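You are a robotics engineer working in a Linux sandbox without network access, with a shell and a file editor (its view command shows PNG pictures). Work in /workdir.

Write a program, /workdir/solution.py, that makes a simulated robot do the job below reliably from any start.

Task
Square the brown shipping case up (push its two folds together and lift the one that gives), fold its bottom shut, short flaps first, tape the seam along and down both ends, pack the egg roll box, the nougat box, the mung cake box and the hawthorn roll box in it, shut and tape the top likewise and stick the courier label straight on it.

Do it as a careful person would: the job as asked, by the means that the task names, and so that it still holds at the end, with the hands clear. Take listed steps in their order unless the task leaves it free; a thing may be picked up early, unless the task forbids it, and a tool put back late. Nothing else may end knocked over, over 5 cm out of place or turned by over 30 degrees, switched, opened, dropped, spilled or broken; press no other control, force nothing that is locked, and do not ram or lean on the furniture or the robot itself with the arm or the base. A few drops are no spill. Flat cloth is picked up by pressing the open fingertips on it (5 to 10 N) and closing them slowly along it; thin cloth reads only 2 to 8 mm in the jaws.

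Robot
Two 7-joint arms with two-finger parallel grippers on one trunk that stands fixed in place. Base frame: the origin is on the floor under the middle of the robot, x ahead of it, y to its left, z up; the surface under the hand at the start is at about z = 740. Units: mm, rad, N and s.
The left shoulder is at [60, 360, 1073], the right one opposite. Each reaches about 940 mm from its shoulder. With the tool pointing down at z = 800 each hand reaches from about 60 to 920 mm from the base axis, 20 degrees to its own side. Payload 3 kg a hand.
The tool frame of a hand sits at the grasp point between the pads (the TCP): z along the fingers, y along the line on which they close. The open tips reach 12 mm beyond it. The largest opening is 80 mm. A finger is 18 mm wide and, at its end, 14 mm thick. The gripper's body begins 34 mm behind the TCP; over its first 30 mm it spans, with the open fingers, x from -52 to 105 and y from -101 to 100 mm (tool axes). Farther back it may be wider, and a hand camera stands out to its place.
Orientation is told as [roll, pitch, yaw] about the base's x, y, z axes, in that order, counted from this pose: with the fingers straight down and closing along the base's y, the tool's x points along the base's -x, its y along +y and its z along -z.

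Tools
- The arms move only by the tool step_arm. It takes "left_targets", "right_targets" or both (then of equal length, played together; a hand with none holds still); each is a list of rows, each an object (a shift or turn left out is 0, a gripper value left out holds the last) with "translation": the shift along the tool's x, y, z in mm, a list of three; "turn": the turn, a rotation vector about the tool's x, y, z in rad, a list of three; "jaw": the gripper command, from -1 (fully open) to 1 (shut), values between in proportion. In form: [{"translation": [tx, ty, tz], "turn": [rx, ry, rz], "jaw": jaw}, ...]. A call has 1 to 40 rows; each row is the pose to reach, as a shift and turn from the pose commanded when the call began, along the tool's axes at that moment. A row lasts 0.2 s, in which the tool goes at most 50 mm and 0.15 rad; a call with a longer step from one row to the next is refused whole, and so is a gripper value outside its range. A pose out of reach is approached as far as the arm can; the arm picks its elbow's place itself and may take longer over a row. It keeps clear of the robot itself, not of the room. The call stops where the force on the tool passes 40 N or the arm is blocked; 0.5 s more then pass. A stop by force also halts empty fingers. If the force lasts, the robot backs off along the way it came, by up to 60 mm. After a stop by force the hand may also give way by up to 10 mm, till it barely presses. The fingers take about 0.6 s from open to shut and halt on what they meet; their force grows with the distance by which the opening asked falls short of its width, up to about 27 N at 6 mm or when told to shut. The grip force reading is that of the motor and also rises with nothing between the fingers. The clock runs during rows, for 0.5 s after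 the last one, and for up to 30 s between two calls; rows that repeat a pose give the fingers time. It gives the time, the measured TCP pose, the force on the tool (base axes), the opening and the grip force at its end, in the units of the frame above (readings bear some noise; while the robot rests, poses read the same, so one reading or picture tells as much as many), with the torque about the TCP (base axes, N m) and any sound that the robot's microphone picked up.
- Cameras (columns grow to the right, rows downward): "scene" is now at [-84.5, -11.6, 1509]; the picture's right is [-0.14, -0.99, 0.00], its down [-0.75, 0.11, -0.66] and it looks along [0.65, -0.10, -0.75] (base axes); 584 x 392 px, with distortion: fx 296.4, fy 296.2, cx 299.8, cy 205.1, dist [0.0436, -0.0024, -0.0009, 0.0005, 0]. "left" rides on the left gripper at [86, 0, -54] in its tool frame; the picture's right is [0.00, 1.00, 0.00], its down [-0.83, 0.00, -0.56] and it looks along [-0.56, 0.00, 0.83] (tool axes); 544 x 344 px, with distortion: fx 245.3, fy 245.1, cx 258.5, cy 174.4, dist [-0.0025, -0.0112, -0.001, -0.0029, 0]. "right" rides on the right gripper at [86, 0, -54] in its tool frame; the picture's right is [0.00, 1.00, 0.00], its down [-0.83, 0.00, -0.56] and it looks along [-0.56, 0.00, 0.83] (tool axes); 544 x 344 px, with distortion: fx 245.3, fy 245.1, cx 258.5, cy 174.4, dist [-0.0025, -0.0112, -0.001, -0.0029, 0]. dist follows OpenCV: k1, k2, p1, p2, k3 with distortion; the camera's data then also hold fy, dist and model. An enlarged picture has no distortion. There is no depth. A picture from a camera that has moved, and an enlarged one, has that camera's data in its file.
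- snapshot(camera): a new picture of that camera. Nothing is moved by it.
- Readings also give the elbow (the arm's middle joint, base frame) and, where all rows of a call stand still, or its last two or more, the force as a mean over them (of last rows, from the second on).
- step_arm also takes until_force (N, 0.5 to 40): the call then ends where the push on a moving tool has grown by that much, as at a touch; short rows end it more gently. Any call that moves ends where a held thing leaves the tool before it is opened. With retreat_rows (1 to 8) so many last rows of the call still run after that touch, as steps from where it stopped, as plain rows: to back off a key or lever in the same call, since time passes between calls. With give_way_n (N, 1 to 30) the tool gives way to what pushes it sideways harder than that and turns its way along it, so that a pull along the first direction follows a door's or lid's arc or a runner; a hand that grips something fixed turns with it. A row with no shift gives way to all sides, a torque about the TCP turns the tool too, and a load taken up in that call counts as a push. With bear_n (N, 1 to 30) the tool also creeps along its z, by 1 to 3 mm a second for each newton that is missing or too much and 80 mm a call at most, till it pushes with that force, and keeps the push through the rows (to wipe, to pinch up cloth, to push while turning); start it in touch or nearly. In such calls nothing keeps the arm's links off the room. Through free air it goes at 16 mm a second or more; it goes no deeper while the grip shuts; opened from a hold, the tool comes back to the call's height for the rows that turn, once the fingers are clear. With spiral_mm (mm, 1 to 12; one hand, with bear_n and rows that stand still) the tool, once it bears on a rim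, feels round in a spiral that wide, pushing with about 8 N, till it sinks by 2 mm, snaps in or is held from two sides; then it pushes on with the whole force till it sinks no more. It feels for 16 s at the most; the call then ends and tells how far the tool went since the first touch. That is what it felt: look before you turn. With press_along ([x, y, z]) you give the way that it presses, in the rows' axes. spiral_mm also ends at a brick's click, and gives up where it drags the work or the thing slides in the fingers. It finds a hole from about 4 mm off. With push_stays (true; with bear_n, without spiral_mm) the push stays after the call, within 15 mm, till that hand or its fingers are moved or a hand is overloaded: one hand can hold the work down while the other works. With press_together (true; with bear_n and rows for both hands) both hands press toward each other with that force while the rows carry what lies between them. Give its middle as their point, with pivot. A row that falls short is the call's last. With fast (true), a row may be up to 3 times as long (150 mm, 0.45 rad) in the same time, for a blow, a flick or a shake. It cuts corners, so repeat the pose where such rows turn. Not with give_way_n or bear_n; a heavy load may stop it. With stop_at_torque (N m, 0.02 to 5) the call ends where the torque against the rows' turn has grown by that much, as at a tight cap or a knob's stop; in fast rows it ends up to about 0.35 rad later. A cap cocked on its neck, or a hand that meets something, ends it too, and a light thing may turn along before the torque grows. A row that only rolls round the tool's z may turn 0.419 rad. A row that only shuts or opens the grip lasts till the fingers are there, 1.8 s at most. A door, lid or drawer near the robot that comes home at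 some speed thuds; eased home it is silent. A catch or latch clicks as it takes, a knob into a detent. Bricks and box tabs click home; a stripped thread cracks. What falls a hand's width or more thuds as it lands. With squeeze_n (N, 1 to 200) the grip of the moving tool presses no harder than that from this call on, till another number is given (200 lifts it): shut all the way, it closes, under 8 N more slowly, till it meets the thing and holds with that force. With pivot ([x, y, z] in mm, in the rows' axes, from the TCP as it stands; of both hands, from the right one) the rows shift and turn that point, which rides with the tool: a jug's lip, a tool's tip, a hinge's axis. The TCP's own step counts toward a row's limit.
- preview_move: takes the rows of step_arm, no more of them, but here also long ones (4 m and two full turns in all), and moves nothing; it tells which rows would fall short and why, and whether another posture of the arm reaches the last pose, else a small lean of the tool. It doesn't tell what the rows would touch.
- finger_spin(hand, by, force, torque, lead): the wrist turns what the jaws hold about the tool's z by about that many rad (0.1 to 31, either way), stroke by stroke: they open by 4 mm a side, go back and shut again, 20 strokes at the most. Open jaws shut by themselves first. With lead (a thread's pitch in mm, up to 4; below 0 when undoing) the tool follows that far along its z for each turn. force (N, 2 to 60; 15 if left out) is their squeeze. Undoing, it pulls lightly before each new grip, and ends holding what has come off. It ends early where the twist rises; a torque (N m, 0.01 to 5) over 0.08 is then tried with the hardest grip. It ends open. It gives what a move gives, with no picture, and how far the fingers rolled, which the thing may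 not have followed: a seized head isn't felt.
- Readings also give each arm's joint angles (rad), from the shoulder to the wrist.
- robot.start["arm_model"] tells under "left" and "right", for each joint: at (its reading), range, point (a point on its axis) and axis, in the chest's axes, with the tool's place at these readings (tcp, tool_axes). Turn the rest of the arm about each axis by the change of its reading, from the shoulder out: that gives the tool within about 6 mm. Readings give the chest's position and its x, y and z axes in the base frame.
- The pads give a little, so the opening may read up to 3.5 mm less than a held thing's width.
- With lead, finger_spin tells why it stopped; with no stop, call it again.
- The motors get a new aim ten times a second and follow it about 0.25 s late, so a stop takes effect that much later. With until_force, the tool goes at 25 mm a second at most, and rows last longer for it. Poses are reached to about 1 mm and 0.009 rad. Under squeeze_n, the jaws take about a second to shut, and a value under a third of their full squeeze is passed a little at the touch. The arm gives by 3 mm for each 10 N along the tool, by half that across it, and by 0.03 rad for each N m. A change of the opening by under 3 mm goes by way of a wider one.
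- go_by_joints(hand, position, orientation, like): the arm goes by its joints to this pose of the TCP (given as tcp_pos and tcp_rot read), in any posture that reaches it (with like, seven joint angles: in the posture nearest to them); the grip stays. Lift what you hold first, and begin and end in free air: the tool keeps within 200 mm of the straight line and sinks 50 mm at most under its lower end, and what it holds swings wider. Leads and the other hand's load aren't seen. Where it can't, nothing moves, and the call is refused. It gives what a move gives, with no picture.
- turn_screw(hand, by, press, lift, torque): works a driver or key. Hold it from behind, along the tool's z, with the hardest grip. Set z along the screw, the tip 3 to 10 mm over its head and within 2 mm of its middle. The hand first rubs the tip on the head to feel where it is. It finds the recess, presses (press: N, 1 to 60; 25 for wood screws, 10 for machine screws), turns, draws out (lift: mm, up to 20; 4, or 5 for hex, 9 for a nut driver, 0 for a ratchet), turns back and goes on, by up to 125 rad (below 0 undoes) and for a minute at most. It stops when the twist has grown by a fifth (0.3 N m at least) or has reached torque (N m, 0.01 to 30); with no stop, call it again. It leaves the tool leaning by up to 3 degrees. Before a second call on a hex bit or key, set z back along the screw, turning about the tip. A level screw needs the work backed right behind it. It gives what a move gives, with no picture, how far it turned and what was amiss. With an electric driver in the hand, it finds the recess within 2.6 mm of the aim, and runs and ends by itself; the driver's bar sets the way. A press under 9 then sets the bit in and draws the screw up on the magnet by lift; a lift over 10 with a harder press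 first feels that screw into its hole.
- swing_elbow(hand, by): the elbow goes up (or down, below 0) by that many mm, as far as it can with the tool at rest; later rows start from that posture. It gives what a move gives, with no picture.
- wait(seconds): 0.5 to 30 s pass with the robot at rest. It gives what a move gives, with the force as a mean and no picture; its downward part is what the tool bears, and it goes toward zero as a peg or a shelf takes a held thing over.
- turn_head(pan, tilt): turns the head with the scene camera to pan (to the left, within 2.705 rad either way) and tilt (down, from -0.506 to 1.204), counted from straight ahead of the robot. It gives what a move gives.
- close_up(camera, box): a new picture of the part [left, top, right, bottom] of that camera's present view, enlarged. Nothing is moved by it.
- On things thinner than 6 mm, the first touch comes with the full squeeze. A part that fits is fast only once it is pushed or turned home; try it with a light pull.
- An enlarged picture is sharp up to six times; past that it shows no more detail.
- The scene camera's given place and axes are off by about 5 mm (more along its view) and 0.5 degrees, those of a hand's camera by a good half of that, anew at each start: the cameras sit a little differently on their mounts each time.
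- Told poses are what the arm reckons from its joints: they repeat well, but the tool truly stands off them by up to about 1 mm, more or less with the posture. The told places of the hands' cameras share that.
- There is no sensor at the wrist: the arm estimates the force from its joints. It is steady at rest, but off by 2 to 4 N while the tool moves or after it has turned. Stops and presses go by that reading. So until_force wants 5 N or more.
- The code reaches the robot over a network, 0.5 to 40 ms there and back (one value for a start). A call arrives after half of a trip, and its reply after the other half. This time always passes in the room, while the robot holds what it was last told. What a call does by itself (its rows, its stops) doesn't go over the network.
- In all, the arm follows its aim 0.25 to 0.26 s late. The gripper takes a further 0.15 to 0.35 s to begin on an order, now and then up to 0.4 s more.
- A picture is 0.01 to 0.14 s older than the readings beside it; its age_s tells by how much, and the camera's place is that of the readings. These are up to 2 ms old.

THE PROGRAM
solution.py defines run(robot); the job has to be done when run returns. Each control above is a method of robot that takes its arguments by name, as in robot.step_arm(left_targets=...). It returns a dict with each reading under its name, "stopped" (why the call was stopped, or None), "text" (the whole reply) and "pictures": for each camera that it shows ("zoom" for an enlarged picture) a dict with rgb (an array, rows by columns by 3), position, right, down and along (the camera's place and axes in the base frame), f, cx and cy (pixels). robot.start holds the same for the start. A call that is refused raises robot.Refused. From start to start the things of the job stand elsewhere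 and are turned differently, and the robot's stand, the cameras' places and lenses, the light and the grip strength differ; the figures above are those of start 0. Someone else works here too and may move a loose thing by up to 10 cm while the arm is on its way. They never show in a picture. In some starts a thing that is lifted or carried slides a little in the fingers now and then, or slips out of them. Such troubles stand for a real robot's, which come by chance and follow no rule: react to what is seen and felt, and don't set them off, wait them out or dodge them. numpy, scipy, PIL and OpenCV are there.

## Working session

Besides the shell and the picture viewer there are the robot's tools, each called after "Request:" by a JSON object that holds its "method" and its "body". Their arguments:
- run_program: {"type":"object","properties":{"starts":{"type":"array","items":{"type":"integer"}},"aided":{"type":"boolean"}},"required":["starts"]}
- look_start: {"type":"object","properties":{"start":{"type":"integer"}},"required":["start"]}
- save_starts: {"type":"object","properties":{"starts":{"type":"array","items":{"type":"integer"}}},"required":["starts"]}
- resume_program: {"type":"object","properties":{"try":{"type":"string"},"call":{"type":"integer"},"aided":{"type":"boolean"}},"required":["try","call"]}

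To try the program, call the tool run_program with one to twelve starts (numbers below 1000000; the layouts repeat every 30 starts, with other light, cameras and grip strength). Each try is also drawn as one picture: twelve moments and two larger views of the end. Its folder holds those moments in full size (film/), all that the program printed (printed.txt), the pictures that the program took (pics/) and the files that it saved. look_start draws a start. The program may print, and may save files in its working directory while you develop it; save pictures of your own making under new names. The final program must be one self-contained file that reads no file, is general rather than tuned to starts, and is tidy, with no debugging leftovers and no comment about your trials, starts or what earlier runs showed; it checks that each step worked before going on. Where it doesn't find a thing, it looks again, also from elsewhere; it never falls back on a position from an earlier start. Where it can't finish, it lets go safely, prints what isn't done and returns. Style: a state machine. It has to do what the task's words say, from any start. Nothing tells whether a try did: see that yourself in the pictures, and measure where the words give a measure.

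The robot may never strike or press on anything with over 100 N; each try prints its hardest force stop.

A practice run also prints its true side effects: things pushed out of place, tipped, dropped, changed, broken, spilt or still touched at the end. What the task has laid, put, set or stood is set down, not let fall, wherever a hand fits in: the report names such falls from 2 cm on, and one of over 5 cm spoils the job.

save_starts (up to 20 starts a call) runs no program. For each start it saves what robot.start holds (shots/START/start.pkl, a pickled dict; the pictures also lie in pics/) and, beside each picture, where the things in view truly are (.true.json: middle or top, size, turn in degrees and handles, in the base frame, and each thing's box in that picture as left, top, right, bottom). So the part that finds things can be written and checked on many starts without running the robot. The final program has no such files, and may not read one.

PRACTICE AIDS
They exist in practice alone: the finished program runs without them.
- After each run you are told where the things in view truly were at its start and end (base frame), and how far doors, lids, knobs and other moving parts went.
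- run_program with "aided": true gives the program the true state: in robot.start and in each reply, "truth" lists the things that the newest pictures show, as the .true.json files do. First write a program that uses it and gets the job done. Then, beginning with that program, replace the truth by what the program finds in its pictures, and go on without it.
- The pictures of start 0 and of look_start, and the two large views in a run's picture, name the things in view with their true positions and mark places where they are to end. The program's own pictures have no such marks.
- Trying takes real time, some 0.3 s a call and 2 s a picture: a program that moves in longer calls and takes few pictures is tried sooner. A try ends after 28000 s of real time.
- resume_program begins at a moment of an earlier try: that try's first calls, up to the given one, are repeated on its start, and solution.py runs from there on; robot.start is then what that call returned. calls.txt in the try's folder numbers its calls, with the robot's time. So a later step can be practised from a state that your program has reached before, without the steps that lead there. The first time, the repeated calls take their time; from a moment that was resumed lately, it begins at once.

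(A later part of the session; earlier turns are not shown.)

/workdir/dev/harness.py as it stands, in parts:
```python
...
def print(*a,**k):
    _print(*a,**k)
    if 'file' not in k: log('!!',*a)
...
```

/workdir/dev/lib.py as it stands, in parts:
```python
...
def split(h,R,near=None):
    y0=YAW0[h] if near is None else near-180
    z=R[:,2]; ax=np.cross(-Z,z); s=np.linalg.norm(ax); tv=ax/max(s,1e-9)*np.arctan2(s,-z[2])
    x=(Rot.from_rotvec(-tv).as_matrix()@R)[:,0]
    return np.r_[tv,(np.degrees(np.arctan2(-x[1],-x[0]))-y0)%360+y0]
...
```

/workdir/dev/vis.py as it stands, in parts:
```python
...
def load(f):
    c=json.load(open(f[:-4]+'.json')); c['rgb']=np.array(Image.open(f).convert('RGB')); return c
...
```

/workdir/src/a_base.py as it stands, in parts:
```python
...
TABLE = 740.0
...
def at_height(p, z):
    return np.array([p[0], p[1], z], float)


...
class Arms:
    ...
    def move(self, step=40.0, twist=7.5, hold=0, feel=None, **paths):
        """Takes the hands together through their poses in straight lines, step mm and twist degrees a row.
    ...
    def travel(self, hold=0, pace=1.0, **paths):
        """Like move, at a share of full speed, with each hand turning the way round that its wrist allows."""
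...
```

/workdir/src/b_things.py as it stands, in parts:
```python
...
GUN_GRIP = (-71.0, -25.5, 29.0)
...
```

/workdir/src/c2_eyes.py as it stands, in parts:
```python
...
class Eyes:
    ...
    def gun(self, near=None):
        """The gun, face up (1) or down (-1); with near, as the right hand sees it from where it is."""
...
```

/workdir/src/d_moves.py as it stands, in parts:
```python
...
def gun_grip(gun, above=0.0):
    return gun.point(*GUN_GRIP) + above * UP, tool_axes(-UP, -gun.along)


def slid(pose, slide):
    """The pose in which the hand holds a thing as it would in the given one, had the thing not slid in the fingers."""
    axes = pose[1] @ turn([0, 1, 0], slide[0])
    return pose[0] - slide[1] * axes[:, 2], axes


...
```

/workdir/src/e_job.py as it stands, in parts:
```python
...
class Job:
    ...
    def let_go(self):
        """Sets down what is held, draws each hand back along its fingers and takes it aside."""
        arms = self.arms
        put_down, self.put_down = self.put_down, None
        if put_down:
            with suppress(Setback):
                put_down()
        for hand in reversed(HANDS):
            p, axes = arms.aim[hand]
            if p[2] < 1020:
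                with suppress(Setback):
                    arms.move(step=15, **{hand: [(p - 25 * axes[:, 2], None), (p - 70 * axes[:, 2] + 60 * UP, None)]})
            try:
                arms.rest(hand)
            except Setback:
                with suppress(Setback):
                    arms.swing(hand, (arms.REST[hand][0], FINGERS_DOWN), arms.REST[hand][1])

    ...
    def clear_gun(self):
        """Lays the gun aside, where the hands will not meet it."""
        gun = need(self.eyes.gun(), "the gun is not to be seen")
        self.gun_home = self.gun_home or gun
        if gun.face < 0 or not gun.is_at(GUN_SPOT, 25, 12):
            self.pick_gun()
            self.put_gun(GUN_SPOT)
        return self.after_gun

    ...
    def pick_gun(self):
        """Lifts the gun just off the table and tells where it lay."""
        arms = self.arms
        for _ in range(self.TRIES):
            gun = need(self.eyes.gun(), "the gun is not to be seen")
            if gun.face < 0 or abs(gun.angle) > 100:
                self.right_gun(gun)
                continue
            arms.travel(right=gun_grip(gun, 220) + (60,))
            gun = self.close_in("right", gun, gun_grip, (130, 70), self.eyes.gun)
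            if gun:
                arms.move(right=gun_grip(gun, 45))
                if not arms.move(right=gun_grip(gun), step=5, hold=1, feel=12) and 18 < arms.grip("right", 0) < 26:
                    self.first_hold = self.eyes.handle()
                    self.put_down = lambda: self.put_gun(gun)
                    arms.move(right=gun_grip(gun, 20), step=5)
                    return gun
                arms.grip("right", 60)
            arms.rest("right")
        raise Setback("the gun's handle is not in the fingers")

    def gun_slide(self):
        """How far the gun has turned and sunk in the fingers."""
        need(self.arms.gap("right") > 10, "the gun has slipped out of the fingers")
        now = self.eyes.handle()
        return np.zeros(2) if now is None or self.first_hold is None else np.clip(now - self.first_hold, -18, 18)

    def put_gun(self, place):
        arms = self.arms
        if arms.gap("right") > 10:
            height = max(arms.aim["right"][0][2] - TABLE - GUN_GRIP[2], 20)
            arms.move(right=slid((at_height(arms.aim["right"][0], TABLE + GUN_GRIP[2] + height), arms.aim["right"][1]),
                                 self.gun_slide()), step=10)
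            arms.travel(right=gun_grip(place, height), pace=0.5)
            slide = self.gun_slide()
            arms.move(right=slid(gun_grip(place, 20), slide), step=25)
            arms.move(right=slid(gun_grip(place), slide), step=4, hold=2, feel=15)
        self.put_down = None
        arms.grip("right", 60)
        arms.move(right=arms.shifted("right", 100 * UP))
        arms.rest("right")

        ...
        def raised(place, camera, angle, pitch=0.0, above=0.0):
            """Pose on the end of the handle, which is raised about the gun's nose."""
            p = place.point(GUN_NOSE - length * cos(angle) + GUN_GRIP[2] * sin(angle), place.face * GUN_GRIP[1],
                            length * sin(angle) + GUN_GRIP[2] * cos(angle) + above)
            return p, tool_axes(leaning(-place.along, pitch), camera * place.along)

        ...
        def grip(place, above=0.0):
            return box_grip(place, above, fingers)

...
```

```bash
cd /workdir && cat src/c1_pictures.py; cat dev/harness.py; cat dev/b.sh; cat dev/y1.py
```

```text
# ---------------------------------------------------------------- pictures

def ramp(value, low, high):
    return np.clip((value - low) / (high - low), 0, 1)


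# How much each pixel of a view looks like a thing, from 0 to 1.
COLOURS = {
    "card": lambda v: ramp(np.minimum(v.red, -v.blue), 0, 0.26),
    "gun": lambda v: ramp(v.red + v.blue, 0.1, 0.8),
    "label": lambda v: ramp(v.light, -0.45, 0.4),
    "stuck label": lambda v: ramp(v.light, -0.1, 0.3) * ramp(v.red - v.blue, 0.5, 0.15),
    "egg roll box": lambda v: ramp(v.red + v.blue, 0, 0.5),
    "nougat box": lambda v: ramp(v.blue, 0.1, 0.45),
    "mung cake box": lambda v: np.minimum.reduce([ramp(v.red - v.blue, -0.5, 0.1), ramp(v.blue, -0.1, -0.5),
                                                  ramp(v.red, 0.1, -0.2)]),
    "hawthorn roll box": lambda v: ramp(v.blue, -0.45, -1.1) * ramp(v.red, -0.2, 0.1),
}


class View:
    """A picture with its camera. Its colours are logarithms of ratios to the table's colour in the same picture.

    The mount is how far the camera truly sits off its given place: a shift and a turn in its own axes."""

    def __init__(self, picture, mount):
        self.picture = picture
        self.mount = mount
        self.size = np.array(picture["rgb"].shape[1::-1])
        self.axes = np.c_[picture["right"], picture["down"], picture["along"]]
        logs = np.log(cv2.GaussianBlur(picture["rgb"].astype(np.float32), (0, 0), 0.6) + 8)
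        logs -= self.table_colour(logs)
        self.red, self.blue, self.light = logs[..., 0] - logs[..., 1], logs[..., 2] - logs[..., 1], logs.max(axis=2)

    def table_colour(self, logs):
        x, y = np.mgrid[310:900:8, -750:450:8].reshape(2, -1)
        pixels = self.project(np.c_[x, y, np.full(len(x), TABLE)])
        column, row = pixels[self.shows(pixels)].astype(int).T
        samples = logs[row, column] if len(row) > 50 else logs.reshape(-1, 3)
        cast = samples[:, ::2] - samples[:, 1:2]
        usual = np.array([-0.07, -0.05])
        for width in (0.18, 0.08, 0.05):
            distance = np.linalg.norm(cast - usual, axis=1)
            alike = distance < max(width, np.percentile(distance, 5))
            usual = np.median(cast[alike], axis=0)
        return np.median(samples[alike], axis=0)

    def depth(self, points):
        return np.maximum((points - self.picture["position"]) @ self.axes[:, 2], 20)

    def project(self, points, mount=None):
        mount, lens = self.mount if mount is None else mount, self.picture
        own = (points - lens["position"]) @ self.axes - mount[:3]
        own = own - np.cross(np.radians(mount[3:]), own)
        x, y = np.moveaxis(own[..., :2] / np.maximum(own[..., 2:], 20), -1, 0)
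        k1, k2, p1, p2, _ = lens.get("dist", np.zeros(5))
        r2 = np.minimum(x * x + y * y, 2.5)
        scale = 1 + r2 * (k1 + r2 * k2)
        return np.stack([lens["cx"] + lens["f"] * (x * scale + 2 * p1 * x * y + p2 * (r2 + 2 * x * x)),
                         lens["cy"] + lens.get("fy", lens["f"]) * (y * scale + 2 * p2 * x * y + p1 * (r2 + 2 * y * y))], -1)

    def shows(self, pixels):
        return ((pixels >= 2) & (pixels < self.size - 2)).all(axis=-1)

    @staticmethod
    def sample(image, pixels):
        pixels = pixels.reshape(len(pixels), -1, 2).astype(np.float32)
        return cv2.remap(image.astype(np.float32), pixels[..., 0], pixels[..., 1], cv2.INTER_LINEAR)

    def outline(self, solids, spacing):
        """Points on the outline of convex solids, as weights on their corners, and the outward normals there."""
        corners = np.vstack(solids)
        pixels = self.project(corners).astype(np.float32)
        firsts = np.cumsum([0] + [len(solid) for solid in solids])
        hulls = [a + cv2.convexHull(pixels[a:b], returnPoints=False)[:, 0] for a, b in zip(firsts, firsts[1:])]
        weights, normals, way = [], [], 0.0
        for hull in hulls:
            for i, j in zip(hull, np.roll(hull, -1)):
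                side = pixels[j] - pixels[i]
                normal = np.array([side[1], -side[0]]) / max(np.linalg.norm(side), 1e-6)
                length = np.linalg.norm(side) * self.depth(corners[i]) / self.picture["f"]
                for share in np.arange(way, length, spacing) / max(length, 1e-6):
                    beside = tuple(map(float, pixels[i] + share * side + 1.5 * normal))
                    if all(cv2.pointPolygonTest(pixels[other], beside, False) < 0 for other in hulls):
                        weights.append(np.bincount([i, j], [1 - share, share], len(corners)))
                        normals.append(normal)
                way = (way - length) % spacing
        return np.reshape(weights, (-1, len(corners))), np.reshape(normals, (-1, 2))

    def edges(self, image, solids, reach):
        """Where the image steps down within reach mm of the outline: weights, normals, pixels, and the share found."""
        weights, normals = self.outline(solids, 5)
        points = weights @ np.vstack(solids)
        pixels = self.project(points)
        shown = self.shows(pixels)
        if shown.sum() < 8:
            return weights[:0], normals[:0], pixels[:0], 0.0
        weights, normals, pixels = weights[shown], normals[shown], pixels[shown]
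        width = max(1.5, reach * self.picture["f"] / self.depth(points).mean())
        offsets = np.arange(-int(4 * width), int(4 * width) + 1) / 4
        places = pixels[:, None] + offsets[:, None] * normals[:, None]
        step = sum(self.sample(image, places - d * normals[:, None]) - self.sample(image, places + d * normals[:, None])
                   for d in (0.7, 1.5)) / 2
        best = (step * (1 - 0.3 * (offsets / width) ** 2)).argmax(axis=1)
        rows = np.arange(len(best))
        good = (step[rows, best] > 0.25) & self.shows(places[rows, best]) & (np.abs(offsets[best]) < offsets[-1])
        return weights[good], normals[good], places[rows, best][good], good.sum() / max(shown.sum(), len(shown) / 2)


def search(view, colour, model, start, reach, step, turns):
    """The place near start at which a model's outline best borders a colour; values begin with x, y and angle."""
    scale = view.picture["f"] / view.depth(at_height(start, TABLE + 50))
    image = cv2.GaussianBlur(COLOURS[colour](view), (0, 0), max(0.5, step * scale / 2.5))
    x, y = (np.arange(-int(r / step), int(r / step) + 1) * step for r in np.broadcast_to(reach, 2))
    shifts = np.stack(np.meshgrid(x, y, [0.0]), -1).reshape(-1, 1, 3)
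    best = -np.inf, None
    for by in turns:
        values = np.array(start, float)
        values[2] += by
        solids = model(values)
        weights, normals = view.outline(solids, 2 * step)
        points = weights @ np.vstack(solids) + shifts
        pixels = view.project(points)
        aside = normals * (0.8 * step * view.picture["f"] / view.depth(points))[..., None]
        scores = ((view.sample(image, pixels - aside) - view.sample(image, pixels + aside))
                  * view.shows(pixels + aside)).mean(axis=1)
        values[:2] += shifts[scores.argmax(), 0, :2]
        if scores.max() > best[0]:
            best = scores.max(), values
    return best[1]


def fit(views, colour, model, start, spread, reach, mounts=()):
    """Fits a model's outline to the edges of a colour; tells the values and the share of the outline that was found.

    Each value may differ from its start by about its spread. The given camera mounts are corrected along the way."""
    images = [COLOURS[colour](view) for view in views]
    count = len(start)
    prior = np.r_[start, np.zeros(6 * len(mounts))]
    spread = np.r_[spread, [3, 3, 4, 0.4, 0.4, 0.4] * len(mounts)]
    values = np.concatenate([start, *mounts]).astype(float)
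    for width in np.geomspace(reach, 3, 5):
        found = [view.edges(image, model(values[:count]), width) for view, image in zip(views, images)]

        def misses(trial):
            for mount, part in zip(mounts, trial[count:].reshape(-1, 6)):
                mount[:] = part
            corners = np.vstack(model(trial[:count]))
            off = np.concatenate([((view.project(weights @ corners) - pixels) * normals).sum(axis=1)
                                  for view, (weights, normals, pixels, _) in zip(views, found)])
            # Stray edges count for little.
            return np.r_[off / (1 + (3 * off / width) ** 2) ** 0.4 / 1.5, (trial - prior) / spread]

        values = least_squares(misses, values, x_scale=spread, max_nfev=12).x
        misses(values)
    return values[:count], min(view.edges(image, model(values[:count]), 3)[3] for view, image in zip(views, images))


# ---------------------------------------------------------------- shapes

def block(place, along, across, height):
    return np.array([place.point(a, b, h) for a in along for b in across for h in height])


def sheet(edge, reach):
    """A piece of card that runs from an edge (two points) along a vector."""
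    half = unit(np.cross(edge[1] - edge[0], reach)) * CARD / 2
    return np.array([end + part * reach + side * half for end in edge for part in (0, 1) for side in (-1, 1)])


def gun_shape(values, face=1):
    """The red parts of the gun: the hub of its roll and its handle. Face down (-1), its plate hides some of both."""
    gun = Place(values[:2], values[2])
    section = [(10.6 * side, 16 * up) for side in (-1, 1) for up in (-0.7, 0.7)] \
        + [(6.4 * side, 16 * up) for side in (-1, 1) for up in (-1, 1)]
    arc, front = (range(0, 360, 15), -60) if face > 0 else (range(-150, -29, 15), -72)
    return [np.array([gun.point(36 * cos(a), 36 * sin(a), 53) for a in arc]),
            np.array([gun.point(u, face * GUN_GRIP[1] + v, GUN_GRIP[2] + h) for u in (GUN_TAIL, front) for v, h in section])]


def label_shape(values):
    """Values: x, y, angle and height."""
    return [block(Place(values[:2], values[2]), (-LABEL_LENGTH / 2, LABEL_LENGTH / 2), (-LABEL_WIDTH / 2, LABEL_WIDTH / 2),
                  values[3:4])]


def box_shape(values):
    """Values: x, y, angle, the height of its foot, its width and its height."""
    foot, width, height = values[3:]
    return [block(Place(values[:2], values[2]), (-46, 46), (-width / 2, width / 2), (foot, foot + height))]


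def tube_shape(values):
    """The case lying on a long wall. Values: x and y of that wall's middle, angle and the slope of the ends."""
    tube = Place(values[:2], values[2])
    rise = 150 * (tube.along * cos(values[3]) + UP * sin(values[3]))
    ring = [tube.point(a, 0, CARD) + k * rise for a, k in ((-110, 0), (110, 0), (110, 1), (-110, 1))]
    solids = []
    for start, end, flaps in zip(ring, ring[1:] + ring[:1], ((LONG_FLAP_HALF, 126.5), (SHORT_FLAP_HALF, 122.7)) * 2):
        way = unit(end - start)
        middle = (start + end) / 2 + np.cross(tube.across, way) * CARD / 2
        for half, width in ((np.linalg.norm(end - start) / 2 + 1, 50.5), flaps):
            solids.append(sheet([middle + side * half * way - width * tube.across for side in (-1, 1)], 2 * width * tube.across))
    return solids


def case_shape(values, rim):
    """The standing case. Values: x, y, angle, shear of the ends, sway of the lower flaps, and the upper flaps' angles.

    The flaps are the far, near, right and left ones; their angles count inward from upright."""
    case = Place(values[:2], values[2])
    slant = heading(values[2] + 90 + values[3])
    solids = [np.array([case.point(a * (HALF_LONG + 1), 0, h) + b * (HALF_SHORT + CARD / 2) * slant
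                        for a in (-1, 1) for b in (-1, 1) for h in (rim - 101, rim - CARD / 2)])]
    for angle, side, is_long in zip(values[5:], (1, -1, 1, -1), (True, True, False, False)):
        out, way = (side * slant, LONG_FLAP_HALF * case.along) if is_long else (side * case.along, SHORT_FLAP_HALF * slant)
        hinge, drop = case.middle + out * (HALF_SHORT if is_long else HALF_LONG), 0 if is_long else SHORT_FLAP_DROP
        edge = np.array([hinge - way, hinge + way])
        solids.append(sheet(edge + (rim - drop) * UP, FLAP * (UP * cos(angle) - out * sin(angle))))
        if rim == RIM_BOTTOM_UP:
            solids.append(sheet(edge + (rim - 101 + drop) * UP, -FLAP * UP + (values[4] * case.across if is_long else 0)))
    return solids


# ======================= dev harness
import pickle, sys, traceback, time
from PIL import Image
np.set_printoptions(precision=1,suppress=True,linewidth=200)
_log=open('log.txt','w')
def log(*a): print(*a,file=_log,flush=True)
_print=print
def print(*a,**k):
    _print(*a,**k)
    if 'file' not in k: log('!!',*a)
def log(*a): _print(*a,file=_log,flush=True)
SKIP={'f','call','_play','move','travel','swing','grip','run','<module>','squeezing','snapshot','close_up','lookouts','find','from_above','<genexpr>','<listcomp>','wrapped','<lambda>'}
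class Tap:
    """counts and logs calls"""
    def __init__(s,robot,base): s.r=robot; s.n=base; s.start=robot.start; s.Refused=robot.Refused; s.T={}; s.now={}; s.job=None; s.last=robot.start
    def __getattr__(s,name):
        def f(**kw):
            try: r=getattr(s.r,name)(**kw)
            except s.Refused as e: log('!! REFUSED',name,e); raise
            s.n+=1
            fr=[x for x in traceback.extract_stack() if x.name not in SKIP][-1]
            if 'left_tcp_pos' in r:
                s.last=r
                hs=[h for h in HANDS if h+'_targets' in kw or kw.get('hand')==h]
                t=' '.join(f"{h[0].upper()}{np.array(r[h+'_tcp_pos'])} F{np.array(r.get(h+'_mean force') or r[h+'_force']).round()} g{r[h+'_finger_gap']:.1f} q{np.array(r[h+'_joint angles'])}" for h in hs)
                if fr.name=='roll': t+=f" Tb{np.array(r['right_torque'])@CASE_SPOT.across*1000:.0f}"
                x=r.get('heard') or ''
                if r['stopped']: x+=' STOP '+r['stopped'][:130]
                if 'out of reach' in r['text']: x+=' REACH '+[l for l in r['text'].split('\n') if 'out of reach' in l][0][:170]
                log(f"{s.n} {fr.name}",' '.join(t.split()),x)
            if r.get('pictures') and name in('snapshot','close_up'):
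                cam=next(iter(r['pictures']))
                pickle.dump({'pic':r['pictures'][cam],'truth':r.get('truth',[]),'cam':cam,'reading':{k:v for k,v in s.last.items() if k!='pictures'},'mounts':s.job.eyes.mounts},open(f'd{s.n:03d}_{fr.name}_{cam}.pkl','wb'))
                s.now={t['name'].replace('brown shipping ',''):t for t in r.get('truth',[])}
                for k,t in s.now.items():
                    o=s.T.get(k)
                    if o and 'centre' in t and not k.startswith('case ') and np.linalg.norm(np.subtract(t['centre'],o['centre']))>4: log(f"{s.n} MOVED {k} {o['centre']} {o.get('yaw')} -> {t['centre']} {t.get('yaw')} tilt {t.get('tilt')}")
                s.T.update(s.now)
            return r
        return f
def spy(job,tap):
    shares=[]; real_fit=fit
    def logged(*a,**k):
        v,sh=real_fit(*a,**k); shares.append(round(float(sh),2)); return v,sh
    globals()['fit']=logged
    def truth(name,args,r):
        T=tap.now
        if 'case' in name and 'case' in T:
            t=T['case']; sh=lambda n:''.join(w[0] if w not in('back','bottom') else {'back':'b','bottom':'B'}[w] for w in n.split()[1:])
            txt=' '.join(f"{sh(n)}={x['now']:.0f}" for n,x in sorted(T.items()) if 'now' in x)
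            if name=='lying_case' or t['tilt']<45: return np.r_[t['centre'][:2],t['yaw']],f"tilt{t['tilt']} "+txt
            w=next((T[n]['now'] for n in('case left wall','case right wall') if n in T),87.5)
            return np.r_[Place(t['centre'],t['yaw']).point(75*cos(w),(1 if t['centre'][2]>830 else -1)*76.75)[:2],t['yaw']],f"z{t['centre'][2]} "+txt
        if name=='gun' and 'red tape gun' in T: t=T['red tape gun']; return np.r_[Place(t['centre'],t['yaw']).point(37.8,9.1)[:2],t['yaw']],f"tilt{t['tilt']}"
        if name in('box','is_packed') and args[0] in T: t=T[args[0]]; return np.r_[t['centre'][:2],t['yaw']],f"tilt{t['tilt']} z{t['foot_top_z']}"
        if name=='handle' and 'red tape gun' in T: return None,str(T['red tape gun'])
        if 'label' in name and 'courier label' in T: t=T['courier label']; return np.r_[t['centre'][:2],t['yaw']+90],f"tilt{t['tilt']} z{t['foot_top_z']}"
        return None,''
    for name in('calibrate','lying_case','has_moved','standing_case','held_case','seam_is_taped','end_is_taped','handle','gun','box','is_packed','label','stuck_label'):
        def wrapped(*a,_n=name,_f=getattr(job.eyes,name),**k):
            shares.clear(); r=_f(*a,**k); tv,txt=truth(_n,a,r)
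            if isinstance(r,Place):
                o=f"{r.middle[:2]} {r.angle:.1f}"+''.join(f" {x}={np.round(r.__dict__[x],1)}" for x in('slope','flaps','foot','face') if x in r.__dict__)
                if tv is not None: o+=f" err{np.r_[r.middle[:2]-tv[:2],wrap(r.angle-tv[2],180)]}"
            else: o=f"{r} true{tv}"
            if _n=='calibrate': o=f"{job.eyes.calibrated} {job.eyes.mounts}"
            log(f"{tap.n} SEE {_n}",a[0] if a and isinstance(a[0],str) else '',' '.join(o.split()),shares,txt); return r
        setattr(job.eyes,name,wrapped)
    class Done(Exception): pass
    for name in job.STATES:
        def wrapped(_n=name,_f=getattr(job,name)):
            if _n==LAST: raise Done
            log('==',_n,'from call',tap.n,'t',tap.last.get('time_s')); return _f()
        setattr(job,name,wrapped)
    return Done
def shot(job,tag,view): Image.fromarray(view.picture['rgb']).save(f'v{job.tap.n:03d}_{tag}.png')
def look_ends(job,case,z,tag):
    for hand in HANDS:
        end=case.point(SIDE[hand]*112)
        try: shot(job,tag+'_'+hand,job.eyes.from_above(hand,end,case.angle+(180 if hand=='right' else 0),z+150,240))
        except Setback as e: log('look_ends',e)
        job.arms.rest(hand)
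def run(robot):
    tap=Tap(robot,BASE)
    if 'left_tcp_pos' not in robot.start: tap.start=tap.wait(seconds=.5)
    job=tap.job=Job(tap); job.tap=tap; Done=spy(job,tap); setup(job)
    try:
        job.run(FIRST); log('== end at call',tap.n,'t',tap.last.get('time_s'),dict(job.setbacks))
        finish(job)
    except Done: log('== stopped at call',tap.n)
    except Exception: log(traceback.format_exc())
    shot(job,'end',job.eyes.close_up(np.array([450,-170,820]),600)); log('END',tap.T.get('courier label'),tap.T.get('case'))
def setup(job): pass
def finish(job):
    if len(job.packed)==4: look_ends(job,LABEL_SPOT,60,'ends')
#!/bin/bash
# b.sh FIRST LAST BASE [extra.py] : dev build
cd /workdir; cat src/*.py dev/harness.py $4 > solution.py; echo "FIRST,LAST,BASE='$1','$2',$3" >> solution.py; python3 -m py_compile solution.py && rm -rf __pycache__
def setup(job):
    def lay_out():
        a=job.arms; e=job.eyes; tap=job.tap
        log('grip force',a.reading['right_finger_force'])
        def truth(tag):
            e.close_up(a.aim['right'][0],700); t=tap.now.get('red tape gun'); p,ax=a.pose('right')
            log('GUN',tag,job.gun_slide() if a.gap('right')<30 else '',t and (t['yaw'],t['tilt'],(np.array(t['centre'])-p)@ax),'T',a.torque('right')@ax*1000,'ff',a.reading['right_finger_force'])
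        job.truth=truth; gun=job.pick_gun(); truth('lift20')
        a.move(right=gun_grip(gun,120),step=20); truth('lift120')
        a.move(right=gun_grip(gun,10),step=10); a.move(right=gun_grip(gun,0),step=4,hold=2); truth('down')
        # pitch the hand while the gun lies on the table
        a.grip('right',40); a.move(right=slid(gun_grip(gun,0),(5,3))); a.grip('right',0); truth('regrip 5,3')
        a.move(right=a.shifted('right',40*UP),step=5); truth('up')
        job.put_gun(GUN_SPOT); g=e.gun()
        # flip it, then let the program right it
        real=Place.point
        g.face=1; job.flip=True; job.right_gun_dev(g)
        g=e.gun(); job.right_gun(g); g=e.gun()
        job.pick_gun(); job.put_gun(job.gun_home); e.gun()
    job.lay_out=lay_out
def right_gun_dev(self, gun):
    """Lifts a fallen gun by the end of its handle, so that it hangs, and lays it down face up."""
    arms = self.arms
    length = GUN_NOSE - GUN_TAIL - 18

    def raised(place, camera, angle, pitch=0.0, above=0.0):
        """Pose on the end of the handle, which is raised about the gun's nose."""
        p = place.point(GUN_NOSE - length * cos(angle) + GUN_GRIP[2] * sin(angle), place.face * GUN_GRIP[1],
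                        length * sin(angle) + GUN_GRIP[2] * cos(angle) + above)
        return p, tool_axes(leaning(-place.along, pitch), camera * place.along)

    self.eyes.from_above("right", gun.point(-70), 0, 330)
    gun = need(self.eyes.gun(gun), "the gun is no longer where it was seen")
    camera = 1 if gun.along @ heading(165) > 0 else -1
    arms.travel(right=[raised(gun, camera, 0, above=above) + (60,) for above in (220, 45)])
    need(not arms.move(right=raised(gun, camera, 0), step=5, hold=1, feel=12), "the way to the gun's handle is not free")
    self.put_down = lambda: (arms.move(right=(at_height(arms.aim["right"][0], TABLE + 40), None), step=5, feel=10),
                             arms.grip("right", 60))
    need(18 < arms.grip("right", 0) < 26, "the gun's handle is not in the fingers")
    arms.move(right=[raised(gun, camera, angle) for angle in range(10, 81, 10)] + [raised(gun, camera, 85, above=45)], step=12)
    self.truth('hang'); camera *= -gun.face
    place = Place([500, -520], 80, face=-1) if camera > 0 else Place(GUN_SPOT.middle, GUN_SPOT.angle, face=-1)
    arms.travel(right=raised(place, camera, 85, above=45), pace=0.4)
    arms.move(right=raised(place, camera, 75, 40, 40),step=10,twist=3); self.truth('pitched')
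    arms.move(right=[raised(place, camera, angle, min(40, angle - 20)) for angle in range(70, 19, -10)]
              + [raised(place, camera, 10)], step=10, twist=3)
    arms.move(right=raised(place, camera, 0), step=4, hold=2, feel=12)
    self.put_down = None
    arms.grip("right", 60)
    arms.move(right=arms.shifted("right", 100 * UP))
    arms.rest("right")

Job.right_gun_dev=right_gun_dev
```

```bash
cd /workdir && cut -c1-220 runs/072_start10/log.txt | sed -n '95,190p'; ls runs/072_start10 | head -80 | tr '\n' ' '
```

```text
83 right_gun_dev R[ 445.8 -681.4 768.1] F[-1. 0. -0.] g59.8 q[-0.4 0.5 -0.3 2.3 0.4 0.3 0.8] 
84 right_gun_dev R[ 445.3 -681.2 868.4] F[-1. 2. -0.] g59.8 q[-0.2 0.2 -0.4 2.4 0.2 0.5 0.9] 
85 rest R[ 430.1 -480.4 1039.5] F[-2. 2. -0.] g79.8 q[ 0.1 -0.5 -0.4 2.6 -0.2 1. -0.1] 
86 rest R[ 429.7 -480.4 1039.7] F[-2. 3. 1.] g79.8 q[-0.3 -0.5 0. 2.6 0. 1. -0.3] 
87 MOVED red tape gun [506.0, -436.0, 932.0] 81.0 -> [485.0, -558.0, 767.0] 80.0 tilt 176
87 SEE gun  [ 514.5 -517.9] 76.2 face=-1 err[31.9 1.3 -3.8] [0.5, 0.82] tilt176
88 right_gun R[ 414.5 -585.3 1016.6] F[-2. 3. 0.] g79.8 q[-0.4 -0.3 -0.1 2.6 -0.1 0.9 -0.5] 
90 SEE gun  [ 501.6 -520.7] 78.1 face=-1 err[19. -1.5 -1.9] [0.89] tilt176
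91 right_gun R[ 442.4 -679.1 813.7] F[-0. 2. 0.] g59.8 q[-0.6 0.3 -0. 2.4 0. 0.4 1.1] 
92 right_gun R[ 442.4 -678.9 769.5] F[ 0. -2. -1.] g59.8 q[-0.7 0.5 -0. 2.4 0.1 0.3 1. ] 
93 right_gun R[ 442.1 -680. 769.6] F[ 0. -1. -1.] g21.9 q[-0.7 0.5 -0. 2.4 0.1 0.3 1. ] 
94 right_gun R[ 496.3 -422. 1025.2] F[ 0. 0. -5.] g21.9 q[-0.3 -0.3 0.2 2.5 0.1 0.9 1.6] 
95 right_gun R[ 501.4 -397.9 1070.6] F[ 3. -0. -6.] g21.9 q[-0.3 -0.3 0.2 2.4 0.1 1. 1.6] 
96 right_gun R[ 647.4 -675.3 1070. ] F[-1. 2. -4.] g21.9 q[-0.5 0.4 0. 1.6 0. 1.2 -0.3] 
97 right_gun R[ 416.9 -627.3 911.3] F[-1. 1. 6.] g22.3 q[-0.8 -0.1 0.2 2.7 0.3 0.3 -0.7] 
98 right_gun R[ 374.6 -617.3 817.2] F[-2. 1. -2.] g21.9 q[-0.9 0.2 0.2 2.7 -0.1 0.3 -0.4] 
99 right_gun R[ 365.2 -615.3 769.1] F[ 1. 0. -1.] g21.9 q[-0.8 0.3 0.1 2.7 -0.2 0.1 -0.3] 
100 right_gun R[ 365.2 -615.3 769.1] F[ 1. -0. -0.] g59.8 q[-0.8 0.3 0.1 2.7 -0.2 0.1 -0.3] 
101 right_gun R[ 365.3 -614.7 869.1] F[ 1. 0. -1.] g59.8 q[-0.9 -0. 0.2 2.7 0. 0.4 -0.5] 
102 rest R[ 429.3 -480. 1039.9] F[-1. 2. 1.] g79.8 q[-0.7 -0.5 0.4 2.6 0.2 1. -0.5] 
103 rest R[ 430.7 -480.4 1039.9] F[0. 1. 0.] g79.8 q[-0.3 -0.5 0. 2.6 0. 1. -0.3] 
104 MOVED red tape gun [485.0, -558.0, 767.0] 80.0 -> [509.0, -634.0, 769.0] -12.0 tilt 0
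104 SEE gun  [ 559.1 -633.3] -12.0 face=1 err[11.2 -0.4 -0. ] [0.96] tilt0
105 SEE gun  [ 559.1 -633.3] -11.9 face=1 err[11.3 -0.3 0.1] [0.97] tilt0
106 pick_gun R[ 484.4 -642.8 989.2] F[ 0. 0. -1.] g59.8 q[-0.5 -0. -0.1 2.3 -0. 0.8 -0.4] 
107 close_in R[ 484.5 -642.9 899.2] F[1. 1. 0.] g59.8 q[-0.5 0.2 -0.1 2.4 0. 0.6 -0.4] 
108 SEE gun  [ 548.6 -632. ] -12.1 face=1 err[ 0.7 1. -0.1] [1.0] tilt0
109 close_in R[ 473.8 -642.4 839.1] F[-0. 0. -0.] g59.8 q[-0.5 0.3 -0.1 2.4 0.1 0.5 -0.4] 
110 SEE gun  [ 549. -632.8] -12.2 face=1 err[ 1.1 0.1 -0.2] [0.95] tilt0
111 pick_gun R[ 474.4 -642.4 814.2] F[ 0. -0. 0.] g59.8 q[-0.5 0.4 -0.1 2.4 0.1 0.4 -0.5] 
112 pick_gun R[ 474.4 -642.4 768.4] F[ 0. 0. -0.] g59.8 q[-0.5 0.5 -0.1 2.4 0.1 0.3 -0.5] 
113 pick_gun R[ 474.3 -642.4 768.4] F[-1. 0. -0.] g21.9 q[-0.5 0.5 -0.1 2.4 0.1 0.3 -0.5] 
114 SEE handle  [ -1.3 -10.9] trueNone [] {'name': 'red tape gun', 'centre': [510.0, -632.0, 769.0], 'size': [307.0, 125.0, 58.0], 'yaw': -12.0, 'tilt': 0, 'foot_top_z': [740.0, 798.0], 'handles': [[415.0, -629.0, 769.0]
115 pick_gun R[ 474.8 -642.6 789.6] F[-0. 0. 2.] g21.9 q[-0.5 0.4 -0.1 2.4 0.1 0.4 -0.5] 
116 SEE handle  [-1.4 10.8] trueNone [] {'name': 'red tape gun', 'centre': [507.0, -632.0, 769.0], 'size': [307.0, 125.0, 58.0], 'yaw': -13.0, 'tilt': 0, 'foot_top_z': [740.0, 798.0], 'handles': [[412.0, -628.0, 769.0]]}
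117 put_gun R[ 474.2 -642. 806.4] F[-1. 0. -4.] g21.9 q[-0.5 0.4 -0.1 2.4 0.1 0.4 -0.4] 
118 put_gun R[ 410.8 -544.3 798.3] F[1. 3. 4.] g0.0 q[-0.4 0.2 -0. 2.7 0. 0.2 -0.6]  STOP stopped in row 6 (right hand): the held thing left the tool; the commanded pose is now the measured one
!! Setback while laying the flat case out: a move was cut short (stopped in row 6 (right hand): the held thing left the tool; the commanded pose is now the measured one).
119 put_gun R[ 410.8 -544.7 797.9] F[-0. 0. 1.] g60.0 q[-0.4 0.2 -0. 2.7 0. 0.2 -0.6] 
120 put_gun R[ 410.5 -544.6 897.2] F[-1. 2. 1.] g60.0 q[-0.4 -0.1 -0. 2.8 -0. 0.5 -0.6] 
121 rest R[ 430.4 -480.7 1039.9] F[-1. 0. 1.] g80.0 q[-0.4 -0.4 0.1 2.6 0. 1. -0.3] 
122 rest R[ 430.6 -479.4 1040.1] F[-0. 2. 0.] g80.0 q[-0.3 -0.4 0. 2.6 0. 1. -0.3] 
123 rest R[ 430.5 -479.7 1040.1] F[-1. 1. -1.] g80.0 q[-0.3 -0.4 0. 2.6 0. 1. -0.3] 
124 rest R[ 430.5 -479.7 1040.1] F[-1. 1. -1.] g80.0 q[-0.3 -0.4 0. 2.6 0. 1. -0.3] 
125 rest L[ 420. 340.1 1039.7] F[ 0. -0. 2.] g80.0 q[ 0. -0.6 0. 2.7 0. 1. 0. ] 
126 rest L[ 420. 340.1 1039.7] F[ 0. -0. 2.] g80.0 q[ 0. -0.6 0. 2.7 0. 1. 0. ] 
grip force 0.0
127 MOVED red tape gun [507.0, -632.0, 769.0] -13.0 -> [458.0, -571.0, 769.0] -9.0 tilt 0
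127 SEE gun  [ 507.4 -567.4] -8.6 face=1 err[10.7 0.6 0.4] [0.97] tilt0
128 pick_gun R[ 432.7 -581.9 988.2] F[-1. 2. -1.] g60.0 q[-0.4 -0.2 -0.1 2.5 -0. 0.8 -0.4] 
129 close_in R[ 434. -581.4 899.4] F[ 0. -0. 1.] g60.0 q[-0.4 -0. -0.1 2.6 -0. 0.6 -0.4] 
130 SEE gun  [ 497.9 -565.7] -8.6 face=1 err[1.1 2.2 0.4] [1.0] tilt0
131 close_in R[ 423.6 -579.7 838.9] F[0. 1. 0.] g60.0 q[-0.4 0.1 -0.1 2.6 0. 0.4 -0.4] 
132 SEE gun  [ 499.1 -566.8] -8.8 face=1 err[2.4 1.1 0.2] [0.95] tilt0
133 pick_gun R[ 424.8 -581. 814. ] F[-1. 1. 1.] g60.0 q[-0.4 0.2 -0.1 2.6 0.1 0.3 -0.4] 
134 pick_gun R[ 425.1 -581.3 768.5] F[ 2. -1. -0.] g60.0 q[-0.5 0.4 -0.1 2.6 0.1 0.2 -0.5] 
135 pick_gun R[ 425. -581.3 768.6] F[ 1. -1. 0.] g21.9 q[-0.5 0.4 -0.1 2.6 0.1 0.2 -0.5] 
136 SEE handle  [ -1.1 -10.8] trueNone [] {'name': 'red tape gun', 'centre': [458.0, -569.0, 769.0], 'size': [307.0, 125.0, 58.0], 'yaw': -9.0, 'tilt': 0, 'foot_top_z': [740.0, 798.0], 'handles': [[363.0, -571.0, 769.0]]
137 pick_gun R[ 424.6 -581.4 788.3] F[-0. 1. -6.] g21.9 q[-0.4 0.3 -0.1 2.6 0.1 0.2 -0.4] 
138 MOVED red tape gun [458.0, -569.0, 769.0] -9.0 -> [458.0, -569.0, 788.0] -9.0 tilt 0
139 SEE handle  [ -1.5 -10. ] trueNone [] {'name': 'red tape gun', 'centre': [458.0, -569.0, 788.0], 'size': [307.0, 125.0, 58.0], 'yaw': -9.0, 'tilt': 0, 'foot_top_z': [759.0, 818.0], 'handles': [[363.0, -571.0, 789.0]]
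GUN lift20 [-0.4  0.8] (-9.0, 0, array([-31.1,  17.5,   0.1])) T [ 64.3 404.8 -40.9] ff 31.2
140 lay_out R[ 424. -580.7 888.7] F[ 0. 1. -6.] g21.9 q[-0.4 -0. -0.1 2.6 0. 0.5 -0.4] 
141 MOVED red tape gun [458.0, -569.0, 788.0] -9.0 -> [457.0, -568.0, 889.0] -9.0 tilt 0
142 SEE handle  [-1.5 -9.7] trueNone [] {'name': 'red tape gun', 'centre': [457.0, -568.0, 889.0], 'size': [307.0, 125.0, 58.0], 'yaw': -9.0, 'tilt': 0, 'foot_top_z': [860.0, 919.0], 'handles': [[362.0, -571.0, 889.0]]}
GUN lift120 [-0.4  1.1] (-9.0, 0, array([-30.6,  17.6,  -0.3])) T [ -2.3 374.6  90.7] ff 31.2
143 lay_out R[ 425.2 -580.8 778.6] F[ 1. 1. -3.] g21.9 q[-0.5 0.3 -0.1 2.6 0.1 0.2 -0.5] 
144 lay_out R[ 424.5 -581.3 768.9] F[ 0. 2. -5.] g21.9 q[-0.5 0.4 -0.1 2.6 0.1 0.2 -0.5] 
145 MOVED red tape gun [457.0, -568.0, 889.0] -9.0 -> [458.0, -569.0, 769.0] -9.0 tilt 0
146 SEE handle  [ -1.4 -10.3] trueNone [] {'name': 'red tape gun', 'centre': [458.0, -569.0, 769.0], 'size': [307.0, 125.0, 58.0], 'yaw': -9.0, 'tilt': 0, 'foot_top_z': [740.0, 799.0], 'handles': [[363.0, -571.0, 769.0]]
GUN down [-0.3  0.5] (-9.0, 0, array([-31.2,  17.3,  -0.1])) T [ 211.6  189.8 -100. ] ff 30.9
147 lay_out R[ 425.2 -580.6 768.7] F[-1. -0. -1.] g39.8 q[-0.5 0.4 -0.1 2.6 0.1 0.2 -0.5] 
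148 lay_out R[ 425.7 -580.6 772.2] F[ 0. 0. -2.] g39.8 q[-0.4 0.4 -0.1 2.6 0.1 0.3 -0.4] 
149 lay_out R[ 425.8 -580.6 772.3] F[ 0. 0. -0.] g21.9 q[-0.4 0.4 -0.1 2.6 0.1 0.3 -0.4] 
151 SEE handle  [ 4.5 -7.1] trueNone [] {'name': 'red tape gun', 'centre': [459.0, -568.0, 769.0], 'size': [307.0, 125.0, 58.0], 'yaw': -9.0, 'tilt': 0, 'foot_top_z': [740.0, 798.0], 'handles': [[364.0, -570.0, 769.0]]}
GUN regrip 5,3 [5.6 3.8] (-9.0, 0, array([-31. ,  17.6,   0.5])) T [-53.5 323.3 -85.1] ff 31.0
152 lay_out R[ 424.5 -580.9 811.2] F[-1. 1. -5.] g21.9 q[-0.4 0.2 -0.2 2.6 0. 0.4 -0.4] 
153 MOVED red tape gun [459.0, -568.0, 769.0] -9.0 -> [458.0, -568.0, 808.0] -9.0 tilt 0
154 SEE handle  [ 4.5 -7.2] trueNone [] {'name': 'red tape gun', 'centre': [458.0, -568.0, 808.0], 'size': [307.0, 125.0, 58.0], 'yaw': -9.0, 'tilt': 0, 'foot_top_z': [778.0, 838.0], 'handles': [[363.0, -571.0, 808.0]]}
GUN up [5.5 3.6] (-9.0, 0, array([-31.3,  17.9,   0.5])) T [191.7 222.6  65.6] ff 30.9
155 SEE handle  [ 4.6 -7.2] trueNone [] {'name': 'red tape gun', 'centre': [458.0, -568.0, 808.0], 'size': [307.0, 125.0, 58.0], 'yaw': -9.0, 'tilt': 0, 'foot_top_z': [778.0, 838.0], 'handles': [[363.0, -571.0, 808.0]]}
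156 put_gun R[ 425.8 -581.5 814.8] F[-0. -1. -5.] g21.9 q[-0.3 0.3 -0.2 2.5 -0. 0.6 -0.3] 
157 put_gun R[ 460.1 -635. 811.9] F[-0. 1. -5.] g21.9 q[-0.4 0.3 -0.1 2.4 0.1 0.4 -0.5] 
158 MOVED red tape gun [458.0, -568.0, 808.0] -9.0 -> [494.0, -624.0, 811.0] -12.0 tilt 5
158 SEE handle  [ 4.6 -7.2] trueNone [] {'name': 'red tape gun', 'centre': [494.0, -624.0, 811.0], 'size': [307.0, 125.0, 58.0], 'yaw': -12.0, 'tilt': 5, 'foot_top_z': [769.0, 854.0], 'handles': [[399.0, -622.0, 803.0]]}
159 put_gun R[ 460.6 -635.4 792.2] F[ 1. 1. -4.] g21.9 q[-0.4 0.4 -0.2 2.4 0.1 0.5 -0.4] 
160 put_gun R[ 460.5 -635.1 772.5] F[-1. 0. -4.] g21.9 q[-0.4 0.5 -0.2 2.4 0.1 0.4 -0.4] 
161 put_gun R[ 460.6 -635.2 772.5] F[-1. 0. -1.] g59.8 q[-0.4 0.5 -0.2 2.4 0.1 0.4 -0.4] 
162 put_gun R[ 460.4 -635.2 872.1] F[ 0. -0. -2.] g59.8 q[-0.4 0.2 -0.2 2.4 0. 0.7 -0.4] 
163 rest R[ 429.7 -479.5 1039.6] F[-1. -0. -2.] g79.8 q[-0.2 -0.5 -0.1 2.6 -0. 1. -0.3] 
164 rest R[ 430.2 -479.7 1039.7] F[-0. 0. -1.] g79.8 q[-0.3 -0.5 0. 2.6 0. 1. -0.3] 
165 MOVED red tape gun [494.0, -624.0, 811.0] -12.0 -> [495.0, -624.0, 769.0] -12.0 tilt 0
165 SEE gun  [ 544.7 -622.8] -11.7 face=1 err[10.8 0.2 0.3] [0.95] tilt0
166 right_gun_dev R[ 392.5 -608.9 1015.7] F[0. 1. 0.] g79.8 q[-0.4 -0.3 -0.2 2.6 -0.1 0.9 -0.6] 
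168 SEE gun  [ 532.9 -620.7] -11.7 face=1 err[-1. 2.3 0.3] [1.0] tilt0
169 right_gun_dev R[ 362.4 -611.7 814.4] F[-0. 1. -0.] g59.8 q[-0.5 0.2 -0.2 2.7 0.1 0.3 -0.6] 
calls.txt d005_gun_scene.pkl d006_gun_zoom.pkl d007_gun_zoom.pkl d010_gun_right.pkl d012_gun_right.pkl d016_handle_right.pkl d018_handle_right.pkl d021_handle_right.pkl d028_gun_zoom.pkl d031_gun_right.pkl d033_gun_right.pkl d037_handle_right.pkl d039_truth_zoom.pkl d040_handle_right.pkl d042_truth_zoom.pkl d043_handle_right.pkl d046_truth_zoom.pkl d047_handle_right.pkl d051_truth_zoom.pkl d052_handle_right.pkl d054_truth_zoom.pkl d055_handle_right.pkl d056_handle_right.pkl d059_handle_right.pkl d066_gun_zoom.pkl d068_right_gun_dev_right.pkl d069_gun_right.pkl d075_truth_zoom.pkl d076_handle_right.pkl d079_truth_zoom.pkl d080_handle_right.pkl d087_gun_zoom.pkl d089_right_gun_right.pkl d090_gun_right.pkl d104_gun_zoom.pkl d105_gun_zoom.pkl d108_gun_right.pkl d110_gun_right.pkl d114_handle_right.pkl d116_handle_right.pkl d127_gun_zoom.pkl d130_gun_right.pkl d132_gun_right.pkl d136_handle_right.pkl d138_truth_zoom.pkl d139_handle_right.pkl d141_truth_zoom.pkl d142_handle_right.pkl d145_truth_zoom.pkl d146_handle_right.pkl d150_truth_zoom.pkl d151_handle_right.pkl d153_truth_zoom.pkl d154_handle_right.pkl d155_handle_right.pkl d158_handle_right.pkl d165_gun_zoom.pkl d167_right_gun_dev_right.pkl d168_gun_right.pkl d174_truth_zoom.pkl d175_handle_right.pkl d178_truth_zoom.pkl d179_handle_right.pkl d186_gun_zoom.pkl d188_right_gun_right.pkl d189_gun_right.pkl d203_gun_zoom.pkl d204_gun_zoom.pkl d207_gun_right.pkl d209_gun_right.pkl d213_handle_right.pkl d215_handle_right.pkl d218_handle_right.pkl d225_gun_zoom.pkl d226__run_code_zoom.pkl film film.png log.txt pics 
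```

```bash
cd /workdir && ls dev; python3 -m pyflakes --version; cat dev/s.sh; grep -n "MOVED" runs/072_start10/log.txt | grep -v "red tape" | cut -c1-200; tail -3 runs/072_start10/log.txt | cut -c1-400
```

```text
b.sh
clear.py
close_v1.py
e1.py
e10.py
e11.py
e12.py
e13.py
e14.py
e15.py
e16.py
e17.py
e18.py
e19.py
e2.py
e2b.py
e3.py
e4.py
e5.py
e6.py
e7.py
e8.py
e9.py
f.sh
harness.py
harness_v1.py
k1.py
k2.py
k3.py
k4.py
k5.py
kin.py
l.sh
lay.py
lib.py
lib0.py
mk.sh
mont.py
pm.py
roll_v1.py
roll_v2.py
s.sh
show.sh
square_v1.py
src_v1
src_v2
tape_v1.py
v0.py
v1.py
v2.py
v3.py
v4.py
v5.py
v6.py
v7.py
vis.py
x1.py
x10.py
x2.py
x3.py
x4.py
x5.py
x6.py
x6b.py
x7.py
x8.py
x9.py
y1.py
#!/bin/bash
# s.sh N [pattern] : short log of the N latest runs
cd /workdir; for d in $(ls -d runs/*/ | sort -V | tail -${1:-1}); do echo "#### $d"; cat $d/log.txt | sed 's/ q\[[^]]*\]//g; s/\[ /[/g' | grep -E "${2:-^==|STOP|REACH|SEE|MOVED|Error|^!!|^END|File}" | cut -c1-${3:-190}; done; date +%T
225 SEE gun  [ 490.2 -508.2] 6.8 face=1 err[10.6 -0.2 0.8] [0.9] tilt0
== end at call 225 t 365.5 {'lay_out': 1}
END {'name': 'courier label', 'centre': [678.0, -115.0, 815.0], 'size': [60.0, 90.0, 0.0], 'yaw': -95.0, 'tilt': 0, 'foot_top_z': [814.0, 816.0]} {'name': 'brown shipping case', 'centre': [502.0, -114.0, 742.0], 'size': [220.0, 101.0, 4.0], 'yaw': -84.0, 'tilt': 0, 'foot_top_z': [740.0, 743.0]}
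python3.13: No module named pyflakes
```

```bash
cd /workdir && python3 - <<'E'
import pickle,glob
for f in sorted(glob.glob('runs/072_start10/d*.pkl')):
    d=pickle.load(open(f,'rb'))
    for t in d['truth']:
        if t['name']=='brown shipping case': print(f.split('/')[-1],t['centre'],t['yaw'])
E
```

```text
d226__run_code_zoom.pkl [502.0, -114.0, 742.0] -84.0
```

```bash
cd /workdir && python3 - <<'E'
p='src/e_job.py'; s=open(p).read()
def rep(a,b):
    global s
    assert s.count(a)==1,(s.count(a),a); s=s.replace(a,b)
rep('''        self.gun_home = self.gun_home or gun
        if gun.face < 0 or not gun.is_at''','''        if gun.face < 0 or not gun.is_at''')
rep('''            if gun:
                arms.move(right=gun_grip(gun, 45))
''','''            if gun:
                self.gun_home = self.gun_home or gun
                arms.move(right=gun_grip(gun, 45))
''')
rep('''                    arms.move(right=gun_grip(gun, 20), step=5)
                    return gun
                arms.grip("right", 60)
''','''                    with suppress(Setback):
                        arms.move(right=gun_grip(gun, 20), step=5)
                        if max(abs(self.gun_slide())) < 5:
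                            return gun
                    arms.move(right=gun_grip(gun), step=4, feel=10)
                    self.put_down = None
                arms.grip("right", 60)
''')
rep('''            height = max(arms.aim["right"][0][2] - TABLE - GUN_GRIP[2], 20)
            arms.move(right=slid((at_height(arms.aim["right"][0], TABLE + GUN_GRIP[2] + height), arms.aim["right"][1]),
                                 self.gun_slide()), step=10)
            arms.travel(right=gun_grip(place, height), pace=0.5)
''','''            height = max(arms.aim["right"][0][2] - TABLE - GUN_GRIP[2], 30)
            arms.move(right=(at_height(arms.aim["right"][0], TABLE + GUN_GRIP[2] + height), None), step=10)
            arms.travel(right=gun_grip(place, height), pace=0.5)
''')
rep("raised(place, camera, 75, 40, 40)","raised(place, camera, 75, 50, 40)")
rep("min(40, angle - 20)","angle - 20")
open(p,'w').write(s)
E
dev/b.sh begin none 0 && echo built
```

```text
built
```

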